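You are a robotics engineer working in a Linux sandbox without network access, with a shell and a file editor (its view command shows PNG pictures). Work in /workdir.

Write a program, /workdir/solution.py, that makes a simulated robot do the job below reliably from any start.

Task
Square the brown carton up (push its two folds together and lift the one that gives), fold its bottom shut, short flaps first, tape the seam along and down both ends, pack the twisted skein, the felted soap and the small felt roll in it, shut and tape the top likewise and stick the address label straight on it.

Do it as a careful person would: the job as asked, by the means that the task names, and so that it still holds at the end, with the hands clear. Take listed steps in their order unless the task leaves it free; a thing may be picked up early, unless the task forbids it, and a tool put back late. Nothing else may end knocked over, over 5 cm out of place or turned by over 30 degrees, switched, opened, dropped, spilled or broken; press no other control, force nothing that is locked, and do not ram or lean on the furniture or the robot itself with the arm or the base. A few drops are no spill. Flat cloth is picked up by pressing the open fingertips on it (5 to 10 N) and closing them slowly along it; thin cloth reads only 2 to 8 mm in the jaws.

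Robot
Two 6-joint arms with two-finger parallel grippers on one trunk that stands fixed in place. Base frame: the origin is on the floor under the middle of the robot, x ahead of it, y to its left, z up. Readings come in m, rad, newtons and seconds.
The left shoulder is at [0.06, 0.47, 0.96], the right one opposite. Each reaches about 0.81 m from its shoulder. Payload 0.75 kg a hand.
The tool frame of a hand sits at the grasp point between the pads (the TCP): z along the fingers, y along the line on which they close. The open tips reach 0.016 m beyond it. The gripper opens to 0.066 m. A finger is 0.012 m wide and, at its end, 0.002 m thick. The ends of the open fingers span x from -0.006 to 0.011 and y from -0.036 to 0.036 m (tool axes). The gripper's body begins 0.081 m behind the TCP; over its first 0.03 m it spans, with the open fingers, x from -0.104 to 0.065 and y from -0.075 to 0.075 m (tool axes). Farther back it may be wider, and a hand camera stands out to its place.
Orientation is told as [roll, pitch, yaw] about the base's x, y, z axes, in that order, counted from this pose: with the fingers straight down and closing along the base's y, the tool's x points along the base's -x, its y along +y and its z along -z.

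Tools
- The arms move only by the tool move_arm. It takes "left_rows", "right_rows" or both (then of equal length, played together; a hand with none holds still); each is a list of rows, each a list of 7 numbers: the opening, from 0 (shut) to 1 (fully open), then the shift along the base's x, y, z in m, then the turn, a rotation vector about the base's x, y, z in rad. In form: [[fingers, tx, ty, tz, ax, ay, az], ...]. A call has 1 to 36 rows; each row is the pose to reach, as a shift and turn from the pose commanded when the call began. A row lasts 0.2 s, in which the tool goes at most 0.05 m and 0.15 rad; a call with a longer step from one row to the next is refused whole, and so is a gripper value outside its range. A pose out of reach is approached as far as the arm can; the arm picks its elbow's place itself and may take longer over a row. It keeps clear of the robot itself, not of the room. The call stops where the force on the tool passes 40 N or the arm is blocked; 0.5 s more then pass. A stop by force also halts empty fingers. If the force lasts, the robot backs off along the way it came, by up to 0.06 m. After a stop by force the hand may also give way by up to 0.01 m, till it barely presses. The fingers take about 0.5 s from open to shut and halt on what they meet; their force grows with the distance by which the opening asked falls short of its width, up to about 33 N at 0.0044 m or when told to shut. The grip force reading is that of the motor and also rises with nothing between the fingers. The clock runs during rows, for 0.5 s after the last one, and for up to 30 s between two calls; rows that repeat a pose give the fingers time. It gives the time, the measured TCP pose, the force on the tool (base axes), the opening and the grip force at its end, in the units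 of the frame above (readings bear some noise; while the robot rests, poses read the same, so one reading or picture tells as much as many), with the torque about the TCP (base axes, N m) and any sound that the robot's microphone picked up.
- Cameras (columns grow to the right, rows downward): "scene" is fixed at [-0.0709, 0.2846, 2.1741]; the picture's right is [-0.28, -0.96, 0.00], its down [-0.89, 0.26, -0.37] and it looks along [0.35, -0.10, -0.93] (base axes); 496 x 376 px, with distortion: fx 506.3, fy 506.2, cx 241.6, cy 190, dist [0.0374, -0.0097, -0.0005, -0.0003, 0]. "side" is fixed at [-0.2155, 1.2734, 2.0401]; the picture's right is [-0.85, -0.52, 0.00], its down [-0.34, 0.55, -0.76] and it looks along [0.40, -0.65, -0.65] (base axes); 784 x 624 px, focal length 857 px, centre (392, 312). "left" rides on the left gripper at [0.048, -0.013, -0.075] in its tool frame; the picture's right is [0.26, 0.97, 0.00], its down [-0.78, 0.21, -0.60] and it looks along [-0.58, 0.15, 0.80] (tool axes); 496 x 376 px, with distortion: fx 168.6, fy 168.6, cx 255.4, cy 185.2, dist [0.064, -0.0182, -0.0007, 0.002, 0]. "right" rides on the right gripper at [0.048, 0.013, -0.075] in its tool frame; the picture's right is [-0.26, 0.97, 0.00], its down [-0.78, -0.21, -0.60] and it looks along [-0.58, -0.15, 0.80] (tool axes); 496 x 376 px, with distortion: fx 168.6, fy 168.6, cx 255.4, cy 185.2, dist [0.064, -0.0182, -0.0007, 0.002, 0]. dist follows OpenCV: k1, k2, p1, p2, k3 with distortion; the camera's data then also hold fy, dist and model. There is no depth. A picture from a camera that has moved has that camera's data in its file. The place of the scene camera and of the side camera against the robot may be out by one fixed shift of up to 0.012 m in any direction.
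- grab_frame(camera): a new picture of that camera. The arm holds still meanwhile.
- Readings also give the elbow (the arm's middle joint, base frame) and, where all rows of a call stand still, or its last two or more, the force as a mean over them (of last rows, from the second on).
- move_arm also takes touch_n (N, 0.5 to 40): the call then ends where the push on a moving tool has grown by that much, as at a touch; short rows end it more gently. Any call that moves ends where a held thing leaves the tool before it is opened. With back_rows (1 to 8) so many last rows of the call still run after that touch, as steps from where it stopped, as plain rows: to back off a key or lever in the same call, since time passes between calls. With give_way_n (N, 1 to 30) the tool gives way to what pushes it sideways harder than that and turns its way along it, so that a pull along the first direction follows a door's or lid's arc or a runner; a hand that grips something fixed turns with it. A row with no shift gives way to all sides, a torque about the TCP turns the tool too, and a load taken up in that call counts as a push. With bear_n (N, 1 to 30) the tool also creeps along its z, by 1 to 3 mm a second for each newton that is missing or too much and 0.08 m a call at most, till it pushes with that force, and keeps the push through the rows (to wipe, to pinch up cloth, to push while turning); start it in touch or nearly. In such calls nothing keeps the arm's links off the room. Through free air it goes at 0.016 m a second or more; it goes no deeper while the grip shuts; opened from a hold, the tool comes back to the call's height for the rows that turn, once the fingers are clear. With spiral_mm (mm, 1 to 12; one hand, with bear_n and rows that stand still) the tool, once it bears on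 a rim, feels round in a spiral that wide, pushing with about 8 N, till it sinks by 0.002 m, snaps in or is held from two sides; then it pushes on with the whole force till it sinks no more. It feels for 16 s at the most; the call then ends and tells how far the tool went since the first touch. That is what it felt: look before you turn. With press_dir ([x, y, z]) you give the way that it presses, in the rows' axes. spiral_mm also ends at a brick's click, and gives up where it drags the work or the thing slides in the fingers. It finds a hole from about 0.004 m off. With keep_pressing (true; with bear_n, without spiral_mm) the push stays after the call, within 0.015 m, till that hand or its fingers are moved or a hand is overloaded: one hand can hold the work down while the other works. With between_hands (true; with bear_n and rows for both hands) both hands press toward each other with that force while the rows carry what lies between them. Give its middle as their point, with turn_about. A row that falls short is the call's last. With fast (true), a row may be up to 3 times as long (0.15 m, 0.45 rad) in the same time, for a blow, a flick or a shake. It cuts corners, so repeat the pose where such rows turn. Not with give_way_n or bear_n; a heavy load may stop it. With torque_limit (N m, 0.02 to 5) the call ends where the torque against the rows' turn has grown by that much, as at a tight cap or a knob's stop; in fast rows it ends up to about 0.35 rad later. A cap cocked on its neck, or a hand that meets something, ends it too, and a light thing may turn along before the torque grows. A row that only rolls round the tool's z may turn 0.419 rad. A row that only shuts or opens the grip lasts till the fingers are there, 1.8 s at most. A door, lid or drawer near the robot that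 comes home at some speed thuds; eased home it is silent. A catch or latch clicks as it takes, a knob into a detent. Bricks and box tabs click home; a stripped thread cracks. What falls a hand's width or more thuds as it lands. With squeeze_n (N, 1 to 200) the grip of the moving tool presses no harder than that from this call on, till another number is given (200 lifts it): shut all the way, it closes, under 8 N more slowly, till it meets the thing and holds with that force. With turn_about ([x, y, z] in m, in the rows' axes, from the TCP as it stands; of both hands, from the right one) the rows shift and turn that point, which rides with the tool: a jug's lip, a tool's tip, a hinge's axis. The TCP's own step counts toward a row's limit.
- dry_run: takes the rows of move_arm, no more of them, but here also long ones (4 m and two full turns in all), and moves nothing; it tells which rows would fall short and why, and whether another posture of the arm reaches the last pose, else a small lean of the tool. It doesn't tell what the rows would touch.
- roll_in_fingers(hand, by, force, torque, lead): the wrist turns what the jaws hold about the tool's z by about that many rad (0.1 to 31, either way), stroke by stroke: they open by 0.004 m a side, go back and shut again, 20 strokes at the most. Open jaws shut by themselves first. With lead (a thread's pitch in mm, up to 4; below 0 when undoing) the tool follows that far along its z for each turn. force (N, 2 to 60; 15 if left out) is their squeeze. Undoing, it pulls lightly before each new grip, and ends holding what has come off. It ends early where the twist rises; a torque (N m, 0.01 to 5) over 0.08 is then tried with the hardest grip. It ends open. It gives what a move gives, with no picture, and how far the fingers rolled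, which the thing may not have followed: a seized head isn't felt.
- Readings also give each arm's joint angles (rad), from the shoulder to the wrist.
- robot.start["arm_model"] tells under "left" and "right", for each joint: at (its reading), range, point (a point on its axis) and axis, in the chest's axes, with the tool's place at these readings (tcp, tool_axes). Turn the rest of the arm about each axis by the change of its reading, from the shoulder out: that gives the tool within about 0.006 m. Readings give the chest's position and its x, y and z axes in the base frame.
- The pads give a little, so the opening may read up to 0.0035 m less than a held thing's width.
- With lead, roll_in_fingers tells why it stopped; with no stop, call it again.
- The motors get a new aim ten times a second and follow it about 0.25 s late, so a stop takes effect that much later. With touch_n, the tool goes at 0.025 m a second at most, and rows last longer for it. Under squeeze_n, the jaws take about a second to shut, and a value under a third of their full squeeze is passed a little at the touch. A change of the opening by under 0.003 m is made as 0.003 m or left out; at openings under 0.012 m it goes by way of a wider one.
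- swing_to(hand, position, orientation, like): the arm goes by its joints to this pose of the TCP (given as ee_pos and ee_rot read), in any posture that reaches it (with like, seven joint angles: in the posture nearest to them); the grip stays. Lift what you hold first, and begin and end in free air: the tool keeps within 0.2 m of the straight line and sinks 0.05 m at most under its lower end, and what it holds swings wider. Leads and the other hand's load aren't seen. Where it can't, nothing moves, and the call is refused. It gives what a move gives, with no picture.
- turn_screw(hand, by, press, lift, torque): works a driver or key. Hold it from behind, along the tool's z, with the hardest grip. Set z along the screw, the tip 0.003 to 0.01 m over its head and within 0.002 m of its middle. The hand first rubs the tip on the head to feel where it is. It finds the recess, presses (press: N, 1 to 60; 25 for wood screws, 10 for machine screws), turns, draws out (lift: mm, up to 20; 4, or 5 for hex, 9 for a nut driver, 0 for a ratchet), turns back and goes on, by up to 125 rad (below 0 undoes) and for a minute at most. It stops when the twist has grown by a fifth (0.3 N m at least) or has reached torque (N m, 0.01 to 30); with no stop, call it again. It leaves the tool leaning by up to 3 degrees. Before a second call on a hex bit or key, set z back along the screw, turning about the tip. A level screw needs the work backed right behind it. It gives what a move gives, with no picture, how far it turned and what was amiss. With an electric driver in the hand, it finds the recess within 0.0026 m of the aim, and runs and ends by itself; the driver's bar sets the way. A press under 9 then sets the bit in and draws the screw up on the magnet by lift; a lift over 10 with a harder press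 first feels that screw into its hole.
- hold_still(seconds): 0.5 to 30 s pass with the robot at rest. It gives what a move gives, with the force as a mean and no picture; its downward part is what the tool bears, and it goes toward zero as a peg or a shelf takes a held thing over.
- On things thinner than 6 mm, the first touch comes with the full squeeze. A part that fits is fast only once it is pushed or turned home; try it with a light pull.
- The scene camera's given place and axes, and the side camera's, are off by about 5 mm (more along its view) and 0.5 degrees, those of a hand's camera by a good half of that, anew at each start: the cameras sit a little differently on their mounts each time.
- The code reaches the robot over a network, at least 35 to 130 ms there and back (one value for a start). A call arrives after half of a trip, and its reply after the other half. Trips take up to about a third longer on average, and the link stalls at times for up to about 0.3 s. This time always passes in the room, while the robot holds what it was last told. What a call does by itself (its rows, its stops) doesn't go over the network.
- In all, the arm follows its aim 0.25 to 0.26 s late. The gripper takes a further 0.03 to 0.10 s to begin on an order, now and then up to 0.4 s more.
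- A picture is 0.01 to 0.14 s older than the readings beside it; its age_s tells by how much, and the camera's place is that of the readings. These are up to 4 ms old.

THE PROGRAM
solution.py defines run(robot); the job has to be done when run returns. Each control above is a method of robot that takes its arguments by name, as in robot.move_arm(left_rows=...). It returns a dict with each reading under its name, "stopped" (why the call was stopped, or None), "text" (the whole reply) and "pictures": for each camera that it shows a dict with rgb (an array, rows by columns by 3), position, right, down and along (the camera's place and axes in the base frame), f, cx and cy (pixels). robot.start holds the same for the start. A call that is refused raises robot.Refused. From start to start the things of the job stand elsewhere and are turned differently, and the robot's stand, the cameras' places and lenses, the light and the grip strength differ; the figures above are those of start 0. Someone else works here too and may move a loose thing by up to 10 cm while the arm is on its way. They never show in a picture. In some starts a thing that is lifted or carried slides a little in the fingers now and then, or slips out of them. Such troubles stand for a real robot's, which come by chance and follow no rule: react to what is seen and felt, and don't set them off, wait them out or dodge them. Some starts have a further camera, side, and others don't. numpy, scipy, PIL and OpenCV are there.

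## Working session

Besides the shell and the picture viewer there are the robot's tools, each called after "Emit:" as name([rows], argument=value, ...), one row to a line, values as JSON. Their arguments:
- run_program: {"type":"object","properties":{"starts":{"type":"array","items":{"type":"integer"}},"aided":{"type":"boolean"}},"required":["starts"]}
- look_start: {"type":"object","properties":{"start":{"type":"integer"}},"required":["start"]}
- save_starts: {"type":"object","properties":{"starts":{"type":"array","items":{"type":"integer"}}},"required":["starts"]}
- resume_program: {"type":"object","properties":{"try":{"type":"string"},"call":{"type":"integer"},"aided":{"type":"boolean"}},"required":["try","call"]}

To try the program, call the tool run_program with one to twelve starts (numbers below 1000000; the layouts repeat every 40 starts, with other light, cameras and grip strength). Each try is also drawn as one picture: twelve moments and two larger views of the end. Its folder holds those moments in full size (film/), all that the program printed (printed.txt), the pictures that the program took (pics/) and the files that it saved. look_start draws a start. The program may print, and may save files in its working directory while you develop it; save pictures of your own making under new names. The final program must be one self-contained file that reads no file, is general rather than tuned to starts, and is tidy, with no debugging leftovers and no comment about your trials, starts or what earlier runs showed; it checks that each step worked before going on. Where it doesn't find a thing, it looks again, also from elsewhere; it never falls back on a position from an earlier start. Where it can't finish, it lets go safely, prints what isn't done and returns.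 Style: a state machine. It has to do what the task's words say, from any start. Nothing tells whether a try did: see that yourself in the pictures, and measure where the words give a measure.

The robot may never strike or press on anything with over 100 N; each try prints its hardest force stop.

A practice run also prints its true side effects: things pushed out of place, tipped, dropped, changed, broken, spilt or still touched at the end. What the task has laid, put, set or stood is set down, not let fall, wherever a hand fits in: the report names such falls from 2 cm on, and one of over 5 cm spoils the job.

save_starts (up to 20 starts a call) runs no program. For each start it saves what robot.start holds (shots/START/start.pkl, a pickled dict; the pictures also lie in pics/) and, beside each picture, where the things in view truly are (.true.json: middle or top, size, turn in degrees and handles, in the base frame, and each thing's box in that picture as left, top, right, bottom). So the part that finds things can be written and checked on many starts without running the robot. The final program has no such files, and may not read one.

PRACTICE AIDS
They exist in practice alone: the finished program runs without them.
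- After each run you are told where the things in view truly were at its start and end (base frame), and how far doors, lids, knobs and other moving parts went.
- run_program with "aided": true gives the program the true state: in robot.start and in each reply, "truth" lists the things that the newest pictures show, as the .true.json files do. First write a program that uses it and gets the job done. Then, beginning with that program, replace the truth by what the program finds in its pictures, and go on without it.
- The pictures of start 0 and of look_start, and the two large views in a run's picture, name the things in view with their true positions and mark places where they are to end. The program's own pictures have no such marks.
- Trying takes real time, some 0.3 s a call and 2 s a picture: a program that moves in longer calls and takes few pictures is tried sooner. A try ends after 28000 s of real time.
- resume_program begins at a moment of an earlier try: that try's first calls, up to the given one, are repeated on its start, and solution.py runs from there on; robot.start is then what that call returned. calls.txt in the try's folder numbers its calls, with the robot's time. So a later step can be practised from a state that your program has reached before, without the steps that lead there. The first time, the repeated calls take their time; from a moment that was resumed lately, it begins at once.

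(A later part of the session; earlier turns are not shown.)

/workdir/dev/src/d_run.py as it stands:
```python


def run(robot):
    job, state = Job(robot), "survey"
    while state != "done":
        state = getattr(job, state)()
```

```bash
cd /workdir; ls dev dev/src; wc -l dev/src/*.py; cat dev/mk.sh; cat dev/src/a_base.py
```

```text
dev:
ba.py
ba2.py
ba3.py
base.py
c_job_planB.py
cam.py
dbg.py
draw.py
e1.py
e10.py
e11.py
e12.py
e13.py
e14.py
e15.py
e16.py
e17.py
e18.py
e19.py
e2.py
e20.py
e21.py
e22.py
e23.py
e24.py
e25.py
e26.py
e27.py
e28.py
e29.py
e3.py
e30.py
e31.py
e32.py
e33.py
e34.py
e35.py
e36.py
e37.py
e4.py
e5.py
e6.py
e7.py
e8.py
e9.py
edge.py
fitkp.py
fitkp2.py
gunlib.py
lay.py
lay2.py
lf.py
mk.sh
mont.py
o1.py
o2.py
o3.py
o4.py
o5.py
o6.py
off.py
plog.py
reach1.py
reach2.py
reach3.py
src
steps1.py

dev/src:
a_base.py
b_eyes.py
c_job.py
d_run.py
t1.py
x1.py
x2.py
z_dbg.py
  454 dev/src/a_base.py
  452 dev/src/b_eyes.py
  451 dev/src/c_job.py
    6 dev/src/d_run.py
   16 dev/src/t1.py
   35 dev/src/x1.py
   17 dev/src/x2.py
  137 dev/src/z_dbg.py
 1568 total
#!/bin/bash
# usage: mk.sh '{"stop":"state"}' [extra.py]  builds the debug program;  mk.sh final   builds the plain one
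cd /workdir/dev/src
if [ "$1" = final ]; then cat a_base.py b_eyes.py c_job.py d_run.py > /workdir/solution.py
else echo "$1" > /workdir/tmp/cfg.json; cat a_base.py b_eyes.py c_job.py d_run.py z_dbg.py $2 > /workdir/solution.py; fi
python3 -m py_compile /workdir/solution.py
"""Squares, tapes, packs, shuts and labels a carton with two arms.

Lengths are in metres, forces in newtons and angles in degrees, except joint angles and rotation vectors (rad).
"""
import collections
import contextlib
import itertools
import math
import re

import cv2
import numpy as np
from scipy.optimize import least_squares
from scipy.spatial.transform import Rotation

X, Y, Z = np.eye(3)
NONE = np.zeros(3)
DOWN = np.diag([-1.0, 1.0, -1.0])
TIP, JAWS = 0.016, 0.066
TABLE = 0.74
LONG, SHORT, HIGH, FLAP, BOARD = 0.21, 0.14, 0.101, 0.07, 0.0035


class Trouble(Exception):
    """A step cannot be finished."""


class Stopped(Trouble):
    """The robot ended a motion early."""


# ---------------------------------------------------------------- geometry

def vec(*a):
    return np.array(a, float)


def norm(v):
    return math.sqrt(np.dot(v, v))


def unit(v):
    return np.asarray(v, float) / norm(v)


def units(v):
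    return v / (np.linalg.norm(v, axis=-1, keepdims=True) + 1e-12)


def sin(degrees):
    return math.sin(math.radians(degrees))


def cos(degrees):
    return math.cos(math.radians(degrees))


def ramp(x, x0, x1, y0, y1):
    return float(np.interp(x, [x0, x1], [y0, y1]))


def turn(rv):
    return cv2.Rodrigues(np.asarray(rv, float))[0]


def rot(axis, degrees):
    return turn(unit(axis) * math.radians(degrees))


def rotvec(R):
    return Rotation.from_matrix(R).as_rotvec()


def heading(degrees):
    return vec(cos(degrees), sin(degrees), 0)


def azimuth(v):
    return math.degrees(math.atan2(v[1], v[0]))


def wrap(angle, period=360.0):
    return (angle + period / 2) % period - period / 2


def level(p, z=TABLE):
    return vec(p[0], p[1], z)


def lean(toward, tilt, roll=0.0):
    """Tool axes with the fingers tilted from straight down toward a heading, then rolled."""
    return rot(Z, toward) @ rot(Y, -tilt) @ DOWN @ rot(Z, roll)


def tip_at(point, R, grip=None, push=None):
    """A way point that puts the middle between the fingertips at a point."""
    return point - TIP * R[:, 2], R, grip, push


def block(middle, yaw, size):
    """An obstacle: middle, axes and half sizes."""
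    return np.asarray(middle, float), rot(Z, yaw), np.asarray(size, float) / 2


def between(low, high):
    return block(np.add(low, high) / 2, 0, np.subtract(high, low))


def overlap(balls, blocks):
    """How deep any of the balls (rows of x, y, z, radius) lies in any of the blocks."""
    deepest = 0.0
    for middle, axes, half in blocks:
        out = np.abs((balls[:, :3] - middle) @ axes) - half
        gap = np.linalg.norm(np.maximum(out, 0), axis=1) + np.minimum(out.max(axis=1), 0) - balls[:, 3]
        deepest = max(deepest, -gap.min())
    return deepest


# ---------------------------------------------------------------- arms

class Arm:
    """Kinematics, corrected readings and the running command of one arm."""

    JOINTS = [0, 1, 3, 4, 5, 6]
    FRICTION = vec(0.0018, 0.0104, 0.0068, 0.0039, 0.0031, 0.0031)
    SAG = vec(0.0, 0.0375, 0.0174, 0.006, 0.051, 0.0)
    GIVE = 1 / vec(70, 250, 230, 80, 150, 80)
    BODY = np.array([[0, y, -0.095, 0.02] for y in (-0.06, -0.03, 0, 0.03, 0.06)]
                    + [[0, 0, z, 0.042] for z in (-0.125, -0.16, -0.2)]
                    + [[0.05, 0, -0.088, 0.018], [-0.06, 0, -0.115, 0.028], [-0.095, 0, -0.112, 0.028]])

    def __init__(self, name, start):
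        self.name, self.side = name, 1 if name == "left" else -1
        model, chest = start["arm_model"][name], np.array(start["chest position"])
        self.q0 = np.array(model["at"])[self.JOINTS]
        self.range = np.array(model["range"])[self.JOINTS]
        self.points = np.array(model["point"])[self.JOINTS] + chest
        self.axes = np.array([unit(model["axis"][k]) for k in self.JOINTS])
        self.p0 = np.array(model["tcp"]) + chest
        self.R0 = Rotation.from_matrix(np.array(model["tool_axes"]).T).as_matrix()
        tcp, _, points, axes = self.fk(np.zeros(6))
        self.shoulder, self.upper = points[1], points[2] - points[1]
        self.fore, self.hand = norm(points[4] - points[2]), norm(tcp - points[4])
        self.signs = np.sign(axes.sum(axis=1))
        self.offset, self.shift = np.zeros(6), np.zeros(3)
        self.grip, self.drag, self.push, self.load = 1.0, np.zeros(6), NONE, np.zeros((0, 4))
        self.holds = None
        self.read(start)
        self.adopt()
        self.cmd = self.command(self.p, self.R, self.q)

    def read(self, reply):
        self.raw = (np.array(reply[self.name + "_ee_pos"], float),
                    Rotation.from_euler("xyz", reply[self.name + "_ee_rot"]).as_matrix() @ DOWN,
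                    np.array(reply[self.name + "_joint angles"], float)[self.JOINTS])
        self.force = np.array(reply[self.name + "_force"], float)
        self.width = reply[self.name + "_width"]
        self.correct()

    def correct(self):
        """The true pose: the joints stand off their readings by fixed amounts."""
        p, R, q = self.raw
        self.q = q + self.offset
        (p0, R0), (p1, R1) = self.fk(q)[:2], self.fk(self.q)[:2]
        self.p, self.R = p + p1 - p0 + self.shift, R1 @ R0.T @ R

    def adopt(self):
        """Take the measured pose as the aim."""
        self.aim, self.aim_q = (self.p.copy(), self.R.copy()), self.q.copy()

    @property
    def tip(self):
        return self.p + TIP * self.R[:, 2]

    def fk(self, q):
        R, t, points, axes = np.eye(3), NONE, np.empty((6, 3)), np.empty((6, 3))
        for k in range(6):
            points[k], axes[k] = R @ self.points[k] + t, R @ self.axes[k]
            R = R @ turn(self.axes[k] * (q[k] - self.q0[k]))
            t = points[k] - R @ self.points[k]
        return R @ self.p0 + t, R @ self.R0, points, axes

    def pose(self, q):
        p, R = self.fk(q)[:2]
        return p + self.shift, R

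    def postures(self, p, R):
        """Both sets of joint angles that give this pose, and how far the wrist is beyond full stretch."""
        reach = p - self.shift - self.hand * R[:, 2] - self.shoulder
        upper, fore = norm(self.upper), self.fore
        beyond = norm(reach) - 0.993 * (upper + fore)
        span = norm(reach) - max(beyond, 0.0)
        bend = math.acos(max(-1.0, (span ** 2 - upper ** 2 - fore ** 2) / (2 * upper * fore)))
        slope = math.acos(reach[2] / norm(reach)) - math.atan2(fore * math.sin(bend), upper + fore * math.cos(bend))
        waist, crank = math.atan2(reach[1], reach[0]), math.atan2(self.upper[0], self.upper[2])
        M = turn(-Y * (slope + bend)) @ turn(-Z * waist) @ R
        roll, spin = math.atan2(M[1, 2], M[0, 2]), math.atan2(M[2, 1], -M[2, 0])
        pitch = math.atan2(math.hypot(M[0, 2], M[1, 2]), M[2, 2])
        both = [vec(waist, slope - crank, bend + crank, roll + k * math.pi, pitch * (1 - 2 * k), spin + k * math.pi)
                for k in (0, 1)]
        return [wrap(q * self.signs, 2 * math.pi) for q in both], beyond

    def follow(self, p, R, near):
        """The posture nearest to a given one, whatever the joints' ranges."""
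        both, beyond = self.postures(p, R)
        return near + min((wrap(q - near, 2 * math.pi) for q in both), key=norm), beyond

    def room(self, q):
        """How far each joint is from the end of its range."""
        return np.minimum(q - self.offset - self.range[:, 0], self.range[:, 1] - q + self.offset)

    def ik(self, p, R, near=None):
        """The posture for a pose, and by how much it fails to give it."""
        q, beyond = self.follow(p, R, self.aim_q if near is None else near)
        inside = np.clip(q, *(self.range.T + self.offset))
        return inside, max(beyond, 0.0) + 0.2 * norm(q - inside)

    def command(self, p, R, q):
        """The pose to ask for, so that the soft joints come to rest at p, R."""
        at, axes_now, points, axes = self.fk(q)
        lever = np.cross(axes, at - 0.1 * axes_now[:, 2] - points) @ Z
        dq = self.drag + self.SAG * lever + self.GIVE * (np.cross(axes, at - points) @ self.push) - self.offset
        there, axes_there = self.fk(q + dq)[:2]
        return p - self.shift + there - at, axes_there @ axes_now.T @ R

    def row(self, p, R, gain):
        """Advance the aim to p, R and give the pose to ask for."""
        q, miss = self.ik(p, R)
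        if miss > 0.002:
            p, R = self.pose(q)
        self.drag = np.clip(self.drag + gain * (q - self.aim_q), -self.FRICTION, self.FRICTION)
        self.aim, self.aim_q = (p, R), q
        return self.command(p, R, q)

    def halt(self, row, reset):
        """A stop leaves the command on the row's line as far along as the tool got, or resets it to hold the tool there."""
        (p0, _), (p1, R1) = row
        along = unit(p1 - p0) if norm(p1 - p0) > 1e-5 else NONE
        self.push = NONE
        self.adopt()
        self.cmd = p0 + along * np.clip(np.dot(self.raw[0] - p0, along), 0.0, norm(p1 - p0)), R1
        if reset:
            self.cmd = self.command(self.p, self.R, self.q)

    def learn(self, gain):
        """In free air, what the tool misses its aim by is put down to the command."""
        (p, R), (cp, cR) = self.aim, self.cmd
        self.cmd = cp + gain * (self.p - p), turn(gain * rotvec(self.R @ R.T)) @ cR

    def balls(self, p, R, grip=None):
        """The hand as balls; with an opening also its fingers and what they hold."""
        local = self.BODY
        if grip is not None:
            fingers = [[0.002, k * (grip * JAWS / 2 + y), z, r] for k in (1, -1)
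                       for y, z, r in ((0.002, 0.01, 0.007), (0.006, -0.012, 0.013), (0.012, -0.04, 0.022))]
            local = np.vstack([local, fingers, self.load])
        return np.column_stack([p + local[:, :3] @ R.T, local[:, 3]])

    def blocks(self):
        """The hand and forearm, where they are aimed, as obstacles for the other arm."""
        p, R = self.aim
        points = self.fk(self.aim_q)[2]
        spans = [((-0.02, -0.077, -0.115), (0.02, 0.077, -0.076)), ((-0.12, -0.025, -0.14), (0.066, 0.025, -0.08)),
                 ((-0.04, -0.04, -0.24), (0.04, 0.04, -0.1)),
                 ((-0.02, -0.02 - self.grip * JAWS / 2, -0.08), (0.025, 0.02 + self.grip * JAWS / 2, -0.02))]
        hand = [(p + R @ np.add(low, high) / 2, R, np.subtract(high, low) / 2) for low, high in spans]
        return hand + [block(points[4] + (points[2] - points[4]) * k, 0, [0.07] * 3) for k in (0.2, 0.4, 0.6)]

    def rate(self, poses):
        """What it costs to lead the tool through these poses, and the best posture to begin in."""
        rated = []
        for first in self.postures(*poses[0][:2])[0]:
            q, worst, moved = first, 0.0, 0.3 * norm(first - self.aim_q)
            for p, R, *_ in poses:
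                last, (q, beyond) = q, self.follow(p, R, q)
                tight = np.maximum(0.0, 0.2 - self.room(q))
                worst = max(worst, 100 * max(0.0, beyond) + 20 * max(0.0, beyond + 0.03) + 20 * np.dot(tight, tight)
                            + 6 * max(0.0, 0.25 - abs(q[4])))
                moved += abs(q[3] - last[3])
            rated.append((worst + 0.1 * moved, first))
        return min(rated, key=lambda r: r[0])


class Hands:
    """Moves one arm or both through way points, each (position, axes, opening, push); None keeps a part."""

    PACE = vec(16, 16, 14, 9, 10, 9)

    def __init__(self, robot):
        self.robot, self.heard = robot, []
        self.L, self.R = Arm("left", robot.start), Arm("right", robot.start)
        self.solid = {"table": [between((0.15, -1, 0), (1, 1, TABLE))],
                      "stand": [between((-0.5, -0.7, 0), (0.2, 0.7, 0.833))]}

    def other(self, arm):
        return self.R if arm is self.L else self.L

    @staticmethod
    def fill(ways, now, step, swing):
        """Cut the ways into rows of equal number."""
        rows = {arm: [] for arm in ways}
        for i in range(max(map(len, ways.values()))):
            goal = {}
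            for arm, way in ways.items():
                given = (*way[min(i, len(way) - 1)], None, None, None)
                goal[arm] = tuple(old if new is None else new for old, new in zip(now[arm], given))
            turns = {arm: rotvec(goal[arm][1] @ now[arm][1].T) for arm in ways}
            n = max(max(norm(goal[arm][0] - now[arm][0]) / step, norm(turns[arm]) / swing,
                        norm(goal[arm][3] - now[arm][3]) / 2.5) for arm in ways)
            n = max(1, math.ceil(n - 1e-6))
            for arm in ways:
                (p, R, _, push), (target, _, grip, pushed) = now[arm], goal[arm]
                rows[arm] += [(p + (target - p) * k, turn(turns[arm] * k) @ R, grip, push + (pushed - push) * k)
                              for k in np.arange(1, n + 1) / n]
            now = goal
        return rows

    def go(self, ways, step=0.03, swing=0.11, free=False, gain=5.0, **options):
        """Raises Stopped where the robot ends the motion early. free: the hands end in free air."""
        ways = {arm: [way] if isinstance(way, tuple) else list(way) for arm, way in ways.items()}
        rows = self.fill(ways, {arm: (*arm.aim, arm.grip, arm.push) for arm in ways}, step, swing)
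        done = 0
        while done < len(next(iter(rows.values()))):
            asked, lists = {}, {}
            for arm in ways:
                asked[arm], lists[arm.name + "_rows"] = [arm.cmd], []
                for p, axes, arm.grip, arm.push in rows[arm][done:done + 36]:
                    (cp, cR), (lp, lR) = arm.row(p, axes, gain), asked[arm][-1]
                    shift, rv = cp - lp, rotvec(cR @ lR.T)
                    cp = lp + shift / max(1.0, norm(shift) / 0.049)
                    cR = turn(rv / max(1.0, norm(rv) / 0.147)) @ lR
                    asked[arm].append((cp, cR))
                    row = (arm.grip, *(cp - arm.cmd[0]), *rotvec(cR @ arm.cmd[1].T))
                    lists[arm.name + "_rows"].append([float(v) for v in row])
                arm.cmd = asked[arm][-1]
            reply = self.robot.move_arm(**lists, **options)
            self.note(reply)
            why = reply["stopped"]
            if not why:
                done += 36
                continue
            found = re.search(r"row (\d+)", why)
            played = int(found.group(1)) if found else 1
            for arm in ways:
                arm.halt(asked[arm][played - 1:played + 1], "measured one" in why)
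                arm.grip = rows[arm][done + played - 1][2]
            if "left the tool" not in why or any(arm.holds and arm.name + " hand" in why for arm in (self.L, self.R)):
                raise Stopped(why)
            done += played
        if free:
            for arm in ways:
                arm.learn(0.5)

    def note(self, reply):
        self.L.read(reply)
        self.R.read(reply)
        self.heard += [line for line in reply["text"].split("\n") if line.startswith("heard")]

    def jaws(self, arms, grip, push=None):
        """Open or shut the fingers where they stand; a hard squeeze may count as a block, and is then finished."""
        for arm in arms:
            arm.holds = None
        for _ in range(2):
            with contextlib.suppress(Stopped):
                return self.go({arm: [(None, None, grip, push)] * 4 for arm in arms})

    def settle(self, *arms, within=0.0015):
        """Correct hands that are in free air till they rest at their aims."""
        for _ in range(3):
            off = [arm for arm in arms if norm(arm.p - arm.aim[0]) + 0.05 * norm(rotvec(arm.R @ arm.aim[1].T)) > within]
            if not off:
                return
            for arm in off:
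                arm.learn(0.9)
                arm.aim_q = arm.ik(arm.p, arm.R)[0]
            self.go({arm: arm.aim for arm in off}, gain=12.0)

    def creep(self, goals, steps):
        """Move level in short steps, and correct the height after each."""
        starts = {arm: arm.aim[0] for arm in goals}
        for k in np.arange(1, steps + 1) / steps:
            self.go({arm: (level(starts[arm] + k * (p - starts[arm]), p[2]), *more) for arm, (p, *more) in goals.items()}, step=0.004)
            for arm in goals:
                arm.cmd = arm.cmd[0] + 0.7 * (arm.p[2] - arm.aim[0][2]) * Z, arm.cmd[1]

    def obstacles(self, arm, ignore=()):
        found = [] if "hand" in ignore else self.other(arm).blocks()
        return found + [b for name, blocks in self.solid.items() if name not in ignore for b in blocks]

    def rate(self, arm, way, ignore=()):
        """What a way costs in reach, joint room and overlap of the hand's body with things."""
        poses = self.fill({arm: way}, {arm: (*way[0][:2], arm.grip, NONE)}, 0.05, 0.25)[arm]
        cost, first = arm.rate(poses)
        balls = np.vstack([arm.balls(p, R) for p, R, *_ in poses])
        return cost + 80 * overlap(balls, self.obstacles(arm, ignore)), first

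    def choose(self, arm, options, way_for, ignore=()):
        """Of options (dislike, arguments for way_for), the arguments of the cheapest way, its posture and its cost."""
        best = None
        for dislike, *arguments in sorted(options, key=lambda o: o[0]):
            if best and dislike >= best[2]:
                break
            cost, first = self.rate(arm, way_for(*arguments), ignore)
            if not best or dislike + cost < best[2]:
                best = arguments, first, dislike + cost
        return best

    def enter(self, arm, options, way_for, ignore=()):
        """Travel to the first point of the cheapest way and give its arguments."""
        arguments, first, _ = self.choose(arm, options, way_for, ignore)
        self.travel({arm: way_for(*arguments)[0]}, {arm: first})
        return arguments

    def route(self, arm, goal, q, grip):
        """Postures that lead to q with least overlap: directly, over higher points or by the arm's own side."""
        blocks, widest = self.obstacles(arm), max(grip, arm.grip)

        def raised(pose, near, up, back):
            return arm.ik(pose[0] + up * Z + back * unit(level(arm.shoulder - pose[0], 0)), pose[1], near)[0]

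        def steps(stops, pace):
            out = []
            for a, b in zip([arm.aim_q] + stops, stops):
                n = max(1, math.ceil(np.abs((b - a) * pace).max()))
                out += [a + (b - a) * k / n for k in range(1, n + 1)]
            return out

        def cost(stops):
            balls = np.vstack([arm.balls(*arm.pose(s), widest) for s in steps(stops, self.PACE * 0.7)])
            return overlap(balls + vec(0, 0, 0, 0.008), blocks)

        lifts = ((0.08, 0.0), (0.16, 0.06))
        starts = [[]] + [[raised(arm.aim, arm.aim_q, *lift)] for lift in lifts]
        ends = [[]] + [[raised(goal, q, *lift)] for lift in lifts]
        aside = np.r_[arm.ik(vec(0.3, 0.36 * arm.side, 1.1), lean(0, 20))[0][:3], (arm.aim_q + q)[3:] / 2]
        routes = [a + middle + b + [q] for middle in ([], [aside]) for a in starts for b in ends]
        floor = max(overlap(arm.balls(*pose[:2], widest) + vec(0, 0, 0, 0.008), blocks) for pose in (arm.aim, goal))
        best = None
        for stops in sorted(routes, key=lambda stops: len(steps(stops, self.PACE))):
            depth = cost(stops)
            if not best or depth < best[0] - 0.002:
                best = depth, stops
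            if depth <= floor + 0.001:
                break
        return steps(best[1], self.PACE)

    def travel(self, goals, postures=None):
        """Go by the joints to way points in free air."""
        ways = {}
        for arm, goal in goals.items():
            p, R, grip, push = (*goal, None, None)[:4]
            q = arm.ik(p, R, (postures or {}).get(arm, arm.rate([goal])[1]))[0]
            ways[arm] = [(*arm.pose(s), grip, push) for s in self.route(arm, goal, q, arm.grip if grip is None else grip)]
        self.go(ways, step=0.045, swing=0.14, free=True)
```

```bash
cd /workdir; cat dev/src/b_eyes.py
```

```text
# ---------------------------------------------------------------- pictures

CARD = vec(170, 136, 99)
# Lowest and highest hue, saturation and brightness, once the carton has been made to look like CARD.
COLOURS = {"purple": ((240, 0.22, 30), (325, 1, 300)), "pink": ((335, 0.3, 120), (376, 1, 400)),
           "green": ((80, 0.28, 45), (140, 1, 300)), "teal": ((152, 0.34, 55), (200, 1, 300)),
           "orange": ((15, 0.58, 50), (42, 1, 400)), "white": ((0, 0, 150), (360, 0.17, 600))}
# Parts of things: colour, height, middle, half sizes, corner radius, and half the width of a paper band round it.
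PARTS = {"skein": [("purple", 0.018, (0, 0), (0.075, 0.018), 0.016, 0.018)],
         "roll": [("green", 0.019, (0, 0), (0.065, 0.019), 0.004, 0.018)],
         "soap": [("pink", 0.016, (0, 0), (0.041, 0.027), 0.018, 0.012)],
         "gun": [("teal", 0.054, (0.04, 0.0085), (0.037, 0.037), 0.037, 0), ("teal", 0.029, (-0.093, -0.018), (0.06, 0.012), 0.004, 0)],
         "label": [("white", 0.075, (0, 0), (0.057, 0.038), 0, 0)]}


class View:
    """One picture, with the place of its camera."""

    def __init__(self, picture, camera, arm=None, gain=1.0):
        self.rgb, self.camera, self.arm, self.gain = np.ascontiguousarray(picture["rgb"]), camera, arm, gain
        self.given = np.array(picture["position"], float), np.column_stack([picture[k] for k in ("right", "down", "along")])
        self.K = np.array([[picture["f"], 0, picture["cx"]], [0, picture.get("fy", picture["f"]), picture["cy"]], [0, 0, 1]])
        self.dist = np.array(picture.get("dist", np.zeros(5)), float)
        if arm:
            self.raw, self.model = arm.raw, arm.fk(arm.raw[2])[:2]
        smooth = cv2.GaussianBlur(self.rgb.astype(np.float32), (0, 0), 0.8)
        self.log = np.log(smooth + 10)
        bright, dull = smooth.max(axis=2), smooth.min(axis=2)
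        grey = ((bright < 115) & (bright - dull < 0.18 * bright + 5)).astype(np.uint8)
        self.robot = cv2.dilate(cv2.morphologyEx(grey, cv2.MORPH_OPEN, np.ones((4, 4))), np.ones((5, 5)))
        self.position, self.axes = self.given
        self.responses = {}

    def place(self, mount):
        """Correct the camera's place for its mount (turn, shift) and for the offsets of the arm that bears it."""
        position, axes = self.given
        position, axes = position + axes @ mount[3:], axes @ turn(mount[:3])
        if self.arm:
            (p, _, q), (p0, R0) = self.raw, self.model
            p1, R1 = self.arm.pose(q + self.arm.offset)
            position, axes = p + p1 - p0 + R1 @ R0.T @ (position - p), R1 @ R0.T @ axes
        self.position, self.axes = position, axes
        return self

    def project(self, points):
        local = (points - self.position) @ self.axes
        depth = np.maximum(local[..., 2], 1e-6)
        x, y = local[..., 0] / depth, local[..., 1] / depth
        k1, k2, p1, p2, k3 = self.dist
        r2 = np.minimum(x * x + y * y, 4.0)
        scale = 1 + r2 * (k1 + r2 * (k2 + r2 * k3))
        u = (x * scale + 2 * p1 * x * y + p2 * (r2 + 2 * x * x)) * self.K[0, 0] + self.K[0, 2]
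        v = (y * scale + 2 * p2 * x * y + p1 * (r2 + 2 * y * y)) * self.K[1, 1] + self.K[1, 2]
        return np.where((r2 < 4.0)[..., None], np.stack([u, v], axis=-1), -1e3)

    def bearings(self, pixels):
        """Directions in the camera's own axes."""
        flat = cv2.undistortPoints(np.asarray(pixels, float).reshape(-1, 1, 2), self.K, self.dist)[:, 0]
        return units(np.column_stack([flat, np.ones(len(flat))]))

    def on_plane(self, pixels, z):
        rays = self.bearings(pixels) @ self.axes.T
        return self.position + rays * ((z - self.position[2]) / np.minimum(rays[:, 2:], -1e-3))

    @staticmethod
    def at(image, pixels, outside=0):
        column, row = np.rint(pixels[..., 0]).astype(int), np.rint(pixels[..., 1]).astype(int)
        inside = (column > 1) & (row > 1) & (column < image.shape[1] - 2) & (row < image.shape[0] - 2)
        values = image[row * inside, column * inside]
        values[~inside] = outside
        return values

    def clear(self, pixels):
        return self.at(self.robot, pixels, 1) == 0

    def mask(self, colour):
        """Which pixels have this colour; dark print counts as part of white paper."""
        hsv = cv2.cvtColor((cv2.GaussianBlur(self.rgb, (0, 0), 0.6) * self.gain).astype(np.float32), cv2.COLOR_RGB2HSV)
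        low, high = COLOURS[colour]
        hsv[..., 0] = (hsv[..., 0] - low[0]) % 360 + low[0]
        mask = ((hsv >= low) & (hsv <= high)).all(axis=2).astype(np.uint8)
        if colour == "white":
            cv2.drawContours(mask, cv2.findContours(mask, cv2.RETR_EXTERNAL, cv2.CHAIN_APPROX_SIMPLE)[0], -1, 1, -1)
        return mask

    def shows(self, colour, points):
        """1 where points have this colour, -1 where they have another, 0 where they can't be seen."""
        pixels = self.project(points)
        return np.where(self.at(self.mask(colour), pixels) > 0, 1.0, -1.0 * self.clear(pixels))

    def sees(self, points, panels):
        """Which points no panel (corner and two sides) hides."""
        seen = np.ones(len(points), bool)
        away = np.linalg.norm(points - self.position, axis=1)
        for corner, a, b in panels:
            inverse = np.linalg.inv(np.column_stack([a, b, np.cross(a, b)]))
            eye, ray = inverse @ (self.position - corner), (points - self.position) @ inverse.T
            k = -eye[2] / np.where(np.abs(ray[:, 2]) < 1e-9, 1e-9, ray[:, 2])
            hit = eye[:2] + k[:, None] * ray[:, :2]
            seen &= ~((k > 0) & ((1 - k) * away > 0.008) & (np.abs(hit - 0.5) < 0.51).all(axis=1))
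        return seen

    def across(self, points, tangents):
        """Pixels of points on edges, and the directions across these edges."""
        pixels = self.project(points)
        along = units(self.project(points + 0.001 * tangents) - pixels)
        return pixels, along[..., ::-1] * [1, -1]

    def edges(self, shape, window):
        """For the shape's points that show an edge within the window: their numbers and the planes that hold the edges."""
        points, tangents, panels = shape
        pixels, normals = self.across(points, tangents)
        which = np.flatnonzero(self.clear(pixels) & self.sees(points, panels))
        if not len(which):
            return which, np.zeros((0, 3)), 0
        pixels, normals = pixels[which], normals[which]
        width = np.clip(window * self.K[0, 0] / np.linalg.norm(points[which] - self.position, axis=1), 1.2, 9.0)[:, None]
        steps = np.arange(-16, 16.1, 0.5)
        line = (pixels[:, None] + steps[:, None] * normals[:, None]).astype(np.float32)
        profile = cv2.remap(self.log, line[..., 0], line[..., 1], cv2.INTER_LINEAR, borderMode=cv2.BORDER_REPLICATE)
        slope = np.linalg.norm(np.gradient(profile, axis=1), axis=2) * self.clear(line)
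        weight = np.minimum(slope, 0.12) * np.exp(-0.5 * (steps / width) ** 2)
        found = weight.max(axis=1) > 0.018
        off = (weight ** 4 @ steps) / ((weight ** 4).sum(axis=1) + 1e-20)
        spot, along = pixels + off[:, None] * normals, normals[:, ::-1] * [1, -1]
        return which[found], units(np.cross(self.bearings(spot), self.bearings(spot + along)))[found], len(which)

    def gaps(self, points, planes):
        """How far points lie off the planes of their edges, in units of the expected error."""
        local = (points - self.position) @ self.axes
        return (local * planes).sum(axis=1) / (0.0008 + 0.3 * np.linalg.norm(local, axis=1) / self.K[0, 0])

    def response(self, spread):
        """For six directions, how much of an edge lies within so many pixels, over what is usual around."""
        if spread in self.responses:
            return self.responses[spread]
        gx, gy = (cv2.Sobel(self.log, -1, *order, scale=0.125) for order in ((1, 0), (0, 1)))
        slopes = [np.linalg.norm(gx * cos(a) + gy * sin(a), axis=2) for a in range(0, 180, 30)]
        size = 2 * int(spread) + 1
        maps = []
        for k, slope in enumerate(slopes):
            edge = np.clip((slope - slopes[k - 3] - 0.008) / 0.05, 0, 1) * (self.robot == 0)
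            edge = cv2.GaussianBlur(cv2.dilate(edge.astype(np.float32), np.ones((size, size))), (0, 0), 0.5 + 0.5 * spread)
            maps.append((edge - cv2.blur(edge, (8 * size + 9,) * 2)) * (self.robot == 0))
        return self.responses.setdefault(spread, np.stack(maps, axis=-1))

    def match(self, response, points, tangents):
        """The response at points on edges."""
        pixels, normals = self.across(points, tangents)
        bins = np.rint(np.arctan2(normals[..., 1], normals[..., 0]) / math.radians(30)).astype(int) % 6
        return np.take_along_axis(self.at(response, pixels), bins[..., None], axis=-1)[..., 0]


def soften(residuals, scale):
    """Residuals whose squares grow only slowly beyond the scale, so that strays count little."""
    return scale * np.sign(residuals) * np.sqrt(np.log1p((residuals / scale) ** 2))


def outline(lines, panels=()):
    """A shape: points along lines (start, end, number of points), their directions, and the panels that may hide them."""
    points = [a + np.outer((np.arange(n) + 0.5) / n, b - a) for a, b, n in lines]
    return np.vstack(points), np.vstack([np.tile(unit(b - a), (n, 1)) for a, b, n in lines]), list(panels)


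def moved(shape, t, R):
    points, tangents, panels = shape
    return points @ R.T + t, tangents @ R.T, [(R @ c + t, R @ a, R @ b) for c, a, b in panels]


def placed(shape, x, y, yaw):
    return moved(shape, vec(x, y, TABLE), rot(Z, yaw))


def search(shape, views, guess, span, turn_span, step):
    """The places (x, y, yaw) on the table around a guess where a shape meets most edges, the best first."""
    offsets = np.arange(-span, span + 1e-6, step)
    shifts = np.array([(dx, dy, 0) for dx in offsets for dy in offsets])
    yaws = guess[2] + np.arange(-turn_span, turn_span + 1e-6, 400 * step)
    scores = np.zeros((len(yaws), len(shifts)))
    for view in views:
        response = view.response(min(4, int(0.6 * step * view.K[0, 0] / norm(view.position - level(guess)))))
        for k, yaw in enumerate(yaws):
            points, tangents, panels = placed(shape, *guess[:2], yaw)
            seen = np.flatnonzero(view.sees(points, panels))[::2]
            scores[k] += view.match(response, points[seen] + shifts[:, None], tangents[seen]).sum(axis=1)
    peaks = []
    for flat in np.argsort(-scores, axis=None)[:300]:
        k, i = divmod(flat, len(shifts))
        peak = vec(guess[0] + shifts[i, 0], guess[1] + shifts[i, 1], yaws[k])
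        if all(norm((peak - other) * vec(1, 1, 0.002)) > 2.5 * step for other in peaks):
            peaks.append(peak)
    return peaks[:3]


def refine(shape_of, start, spread, views, windows=(0.007, 0.004, 0.003, 0.002)):
    """Fit the numbers of a shape to the edges in the views. Also gives the share of its visible points that lie on one."""
    start, spread, y, share = np.array(start, float), np.array(spread, float), np.zeros(len(start)), 0.0
    for window in windows:
        shape = shape_of(start + y * spread)
        found = [view.edges(shape, window) for view in views]

        def gaps(y):
            points = shape_of(start + y * spread)[0]
            return np.concatenate([view.gaps(points[which], planes) for view, (which, planes, _) in zip(views, found)])

        y = least_squares(lambda y: np.r_[soften(gaps(y), 1.5), 2 * y], y, max_nfev=5).x
        share = (np.abs(gaps(y)) < 1.5).sum() / (sum(f[2] for f in found) + 20)
    return start + y * spread, share


def stencil(part, yaw, cell, size):
    """Weights on a grid: 1 on the turned part, -1 in a margin round it."""
    _, _, middle, half, radius, band = part
    steps = cell * np.arange(-size, size + 1)
    local = np.abs(np.stack(np.meshgrid(steps, steps, indexing="ij"), axis=-1) @ rot(Z, yaw)[:2, :2] - middle)
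    out = local - half + radius
    gap = np.linalg.norm(np.maximum(out, 0), axis=2) + np.minimum(out.max(axis=2), 0) - radius
    weight = np.interp(gap, [-0.004, 0.004, 0.009, 0.013], [1, -1, -1, 0])
    return (weight * (local[..., 0] >= band)).astype(np.float32)


def spot(name, views, guess, span):
    """The place (x, y, yaw) of a thing on the table within a span of a guess, by its colours; and how well it shows."""
    parts = PARTS[name]
    radius = max(norm(np.abs(part[2]) + part[3]) for part in parts) + 0.013
    place, yaws = vec(*guess[:2], 0), np.arange(-90, 90, 7.5)
    for cell, span in ((0.005, span), (0.002, 0.016)):
        size, reach = round(radius / cell), round(span / cell)
        steps = cell * np.arange(-size - reach, size + reach + 1)
        grid = np.stack(np.meshgrid(place[0] + steps, place[1] + steps, [TABLE], indexing="ij"), axis=-1)[:, :, 0]
        scores, whole = 0.0, 0.0
        for part in parts:
            shown = np.array([view.shows(part[0], grid + part[1] * Z) for view in views])
            seen = np.abs(shown).sum(axis=0)
            evidence = ((shown.sum(axis=0) + seen) / (2 * seen + 1e-6) - 0.3 * (seen > 0)).astype(np.float32)
            stencils = [stencil(part, place[2] + yaw, cell, size) for yaw in yaws]
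            scores = scores + np.array([cv2.matchTemplate(evidence, s, cv2.TM_CCORR) for s in stencils])
            whole += (stencils[0] * ((stencils[0] > 0) - 0.3)).sum()
        weight = np.maximum(0.0, scores - scores.max() + (1e-6 if cell > 0.002 else 0.04) * whole)
        shifts = steps[size:-size]
        place += [np.sum(weight * axis) / weight.sum() for axis in (shifts[:, None], shifts, yaws[:, None, None])]
        yaws = np.arange(-15, 15.1, 1.5)
    return place, scores.max() / whole


def flat_carton():
    """The flat carton about the middle of its lower long wall; x runs from its left fold to its right fold."""
    lines = [(vec(-0.105, -0.05, 0.004), vec(-0.105, 0.05, 0.004), 8), (vec(0.245, -0.05, 0.008), vec(0.245, 0.05, 0.008), 8)]
    for k in (1, -1):
        for (x0, y0), (x1, y1), z, n in (((-0.1, 0.1215), (0.03, 0.1215), 0.002, 10), ((0.04, 0.1215), (0.24, 0.1215), 0.011, 16),
                                         ((-0.1015, 0.055), (-0.1015, 0.115), 0.004, 6), ((0.035, 0.055), (0.035, 0.115), 0.01, 6),
                                         ((0.2415, 0.055), (0.2415, 0.115), 0.008, 6)):
            lines.append((vec(x0, k * y0, z), vec(x1, k * y1, z), n))
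    return outline(lines)


def find_flat(views, guess, span, turn_span):
    """The place of the flat carton, and how well it shows."""
    flat = flat_carton()
    best = sorted(views, key=lambda v: -v.clear(v.project(placed(flat, *guess)[0])).sum())[:5]
    return max((refine(lambda x: placed(flat, *x), peak, (0.02, 0.02, 5), views)
                for peak in search(flat, best, guess, span, turn_span, 0.012)), key=lambda fit: fit[1])


FAR, LEFT, NEAR, RIGHT = range(4)


class Carton:
    """The squared carton. Its numbers: x, y, heading of the far end, shear, and the angles of the upper flaps."""

    # How it is turned from standing, how high the middle of its walls lies and how far it reaches below that.
    POSES = {"lying": (rot(X, 90), 0.074, 0.1205), "bottom up": (np.eye(3), 0.1215, 0.1205),
             "on end": (rot(Y, 90), 0.109, 0.052), "upright": (np.eye(3), 0.052, 0.052)}

    def __init__(self, pose, x, y, yaw, shear=0.0):
        self.pose, self.numbers = pose, vec(x, y, yaw, shear, 0, 0, 0, 0)
        self.attitude, self.lift, self.foot = self.POSES[pose]

    @property
    def middle(self):
        return level(self.numbers, TABLE + self.lift)

    @property
    def top(self):
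        return self.middle + 0.053 * Z

    @property
    def yaw(self):
        return self.numbers[2]

    @property
    def flaps(self):
        return self.numbers[4:]

    @staticmethod
    def creases(shear):
        """For each flap: the middle of its crease, half the crease's run, and the direction into the carton."""
        end, across = (LONG / 2 + 0.002) * X, (SHORT / 2 + 0.002) * heading(90 + shear)
        return [(k * middle + (HIGH / 2 - lower) * Z, k * run, k * inward) for k in (1, -1)
                for middle, run, inward, lower in ((end, across, -heading(shear), 0.004), (across, end, -Y, 0.0))]

    def crease(self, flap):
        """The middle of a crease, its direction, the direction into the carton and that of the flap when it stands."""
        axes, (middle, run, inward) = rot(Z, self.yaw) @ self.attitude, self.creases(self.numbers[3])[flap]
        return self.middle + axes @ middle, axes @ unit(run), axes @ inward, axes @ Z

    def on_flap(self, flap, angle, radius, off=0.0):
        """A point so far from the crease and so far off the outer face."""
        middle, _, inward, up = self.crease(flap)
        return middle + (radius * sin(angle) - off * cos(angle)) * inward + (radius * cos(angle) + off * sin(angle)) * up

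    def shape(self, numbers, only=None):
        """Its edges, or only those of one flap."""
        lines, panels, creases = [], [], self.creases(numbers[3])
        for flap, (middle, run, inward) in enumerate(creases):
            angle, n = numbers[4 + flap], round(norm(run) / 0.008)
            out, half, foot = FLAP * (sin(angle) * inward + cos(angle) * Z), run - BOARD * unit(run), level(middle, -self.foot)
            panels += [(middle - half, 2 * half, out), (foot - run, 2 * run, middle - foot)]
            if only in (None, flap) and (flap % 2 or min(numbers[5], numbers[7]) < 75):
                lines += [(middle + out - half, middle + out + half, n)]
                lines += [(middle + k * half + 0.15 * out, middle + k * half + out, 5) for k in (1, -1)]
            if only is None:
                corner = foot + run * (-1) ** flap - 0.0012 * (inward + creases[(flap + 1) % 4][2])
                lines += [(foot - run - 0.0017 * inward, foot + run - 0.0017 * inward, n), (middle - half, middle + half, n // 2),
                          (corner, level(corner, HIGH / 2), round((self.foot + HIGH / 2) / 0.013))]
        lift = self.lift * (cos(numbers[3]) if self.pose == "lying" else 1.0)
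        return placed(moved(outline(lines, panels), lift * Z, self.attitude), *numbers[:3])

    def blocks(self):
        return [(c + (a + b) / 2, np.column_stack([unit(a), unit(b), unit(np.cross(a, b))]), vec(norm(a), norm(b), BOARD) / 2)
                for c, a, b in self.shape(self.numbers)[2]]

    def fit(self, views, span, doubt):
        """Its numbers as the views show them, and how well they show. doubt: how far each flap's angle may be out."""
        def scan(numbers, index, offsets, only):
            def score(offset):
                points, tangents, panels = self.shape(numbers + offset * np.eye(8)[index], only)
                return sum(v.match(v.response(1 if v.arm else 0), points, tangents)[v.sees(points, panels)].sum() for v in views)
            numbers[index] += max(offsets, key=score)

        fits, body = [], moved(self.shape(np.r_[0, 0, 0, self.numbers[3:]]), -TABLE * Z, np.eye(3))
        for peak in search(body, views, self.numbers[:3], span, 8 + 200 * span, 0.006 if span < 0.05 else 0.012):
            numbers = refine(self.shape, np.r_[peak, self.numbers[3:]], (0.02, 0.02, 8, 15) + (1,) * 4, views, (0.012, 0.008))[0]
            for flap in np.flatnonzero(doubt):
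                scan(numbers, 4 + flap, np.arange(-doubt[flap], doubt[flap] + 1, 4.0), flap)
            fits.append(refine(self.shape, numbers, (0.02, 0.02, 8, 10) + (8,) * 4, views, (0.005, 0.003, 0.002)))
        return max(fits, key=lambda fit: fit[1])


HANDLE, ROLLER = vec(-0.05, -0.018, 0), vec(0.1415, -0.0505, 0)


def matches(views):
    """Pairs of bearings to the same features: numbers of the two views and the bearing in each."""
    sift, matcher, features, rows = cv2.SIFT_create(nfeatures=1200, contrastThreshold=0.02), cv2.BFMatcher(), [], []
    for view in views:
        grey = cv2.resize(cv2.cvtColor(view.rgb, cv2.COLOR_RGB2GRAY), None, fx=2, fy=2, interpolation=cv2.INTER_CUBIC)
        spots, codes = sift.detectAndCompute(grey, cv2.resize(1 - view.robot, None, fx=2, fy=2))
        features.append((view.bearings(np.array([s.pt for s in spots]) / 2 - 0.25), codes) if len(spots) > 10 else None)
    for i, j in itertools.combinations(range(len(views)), 2):
        if features[i] is None or features[j] is None:
            continue
        pairs = [a for a, b in matcher.knnMatch(features[i][1], features[j][1], k=2) if a.distance < 0.7 * b.distance]
        a, b = features[i][0][[m.queryIdx for m in pairs]], features[j][0][[m.trainIdx for m in pairs]]
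        good = np.abs(np.cross(a @ views[i].axes.T, b @ views[j].axes.T) @ unit(views[j].position - views[i].position)) < 0.12
        if good.sum() >= 8:
            rows += [(i, j, *x, *y) for x, y in zip(a[good], b[good])][::1 + good.sum() // 50]
    return np.array(rows)


class Eyes:
    """Takes pictures and works out where the cameras and the hands truly are."""

    def __init__(self, hands):
        self.hands = hands
        self.mounts = {camera: np.zeros(6) for camera in ("left", "right", "scene")}
        self.gains = dict.fromkeys(self.mounts, 1.0)

    def look(self, arm=None):
        camera = arm.name if arm else "scene"
        picture = self.hands.robot.grab_frame(camera=camera)["pictures"][camera]
        return View(picture, camera, arm, self.gains[camera]).place(self.mounts[camera])

    def look_all(self):
        return [self.look(self.hands.L), self.look(self.hands.R), self.look()]

    def calibrate(self, views):
        """Fit joint offsets, camera mounts and the flat carton's place to features and edges; gives that place."""
        arms, pairs, flat = (self.hands.L, self.hands.R), matches(views), flat_carton()
        first, second = pairs[:, 0].astype(int), pairs[:, 1].astype(int)
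        per_arm = [0.02] * 3 + [0.07] * 3 + [0.004] * 3 + [0.005] * 3 + [0.003] * 3
        spread = np.array(per_arm * 2 + [0.01] * 3 + [0.012] * 3 + [0.05, 0.05, 10])
        base = np.zeros(len(spread))

        def apply(y):
            x = base + y * spread
            for arm, part in zip(arms, (x[:15], x[15:30])):
                arm.offset, arm.shift, self.mounts[arm.name] = part[:6], part[6:9], part[9:]
            self.mounts["scene"] = x[30:36]
            for view in views:
                view.place(self.mounts[view.camera])
            return x[36:]

        def residuals(y, scale, found=None):
            points = placed(flat, *apply(y))[0]
            places, axes = np.array([v.position for v in views]), np.array([v.axes for v in views])
            a, b = np.einsum("nij,nj->ni", axes[first], pairs[:, 2:5]), np.einsum("nij,nj->ni", axes[second], pairs[:, 5:])
            na, nb = np.cross(places[second] - places[first], a), np.cross(places[second] - places[first], b)
            parts = [soften((na * b).sum(axis=1) / np.sqrt((na ** 2 + nb ** 2).sum(axis=1)) / 0.003, scale), 2 * y]
            if found:
                gaps = [v.gaps(points[which], planes) for v, (which, planes, _) in zip(views, found)]
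                return np.concatenate(parts + [soften(np.concatenate(gaps), scale)])
            drift = [np.mean([v.position - v.given[0] for v in views if v.arm is arm], axis=0) / 0.002 for arm in arms]
            return np.concatenate(parts + drift)

        y = np.zeros(len(spread))
        for scale in (10, 3, 1.5):
            y = least_squares(residuals, y, args=(scale,), max_nfev=8).x
        apply(y)
        base[36:], share = find_flat(views, (0.44, 0.12, -90), 0.24, 48)
        for window in (0.01, 0.006, 0.003, 0.002):
            shape = placed(flat, *apply(y))
            found = [view.edges(shape, window * (1.5 if view.arm is None else 1)) for view in views]
            y = least_squares(residuals, y, args=(1.5, found), max_nfev=5).x
        place = apply(y)
        for arm in arms:
            arm.correct()
            arm.adopt()
        self.balance(views, place)
        return place, share

    def balance(self, views, place):
        """Even out each camera's brightness and colour cast on the flat carton."""
        face = outline([(vec(-0.1, y, 0.008), vec(0.24, y, 0.008), 16) for y in (-0.09, -0.03, 0.03, 0.09)])
        points, seen = placed(face, *place)[0], {camera: [np.zeros((0, 3))] for camera in self.gains}
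        for view in views:
            pixels = view.project(points)
            seen[view.camera].append(view.at(view.rgb, pixels)[view.clear(pixels)])
        for camera, colours in seen.items():
            if sum(map(len, colours)) > 10:
                self.gains[camera] = CARD / np.median(np.vstack(colours), axis=0)
        for view in views:
            view.gain = self.gains[view.camera]


def table_front(views):
    """The x of the table's front edge."""
    xs = np.arange(0.16, 0.45, 0.003)
    points = np.array([[(x, y, TABLE) for y in np.arange(-0.4, 0.5, 0.015)] for x in xs])
    return xs[np.argmax(sum(view.match(view.response(1), points, Y).sum(axis=1) for view in views))]
```

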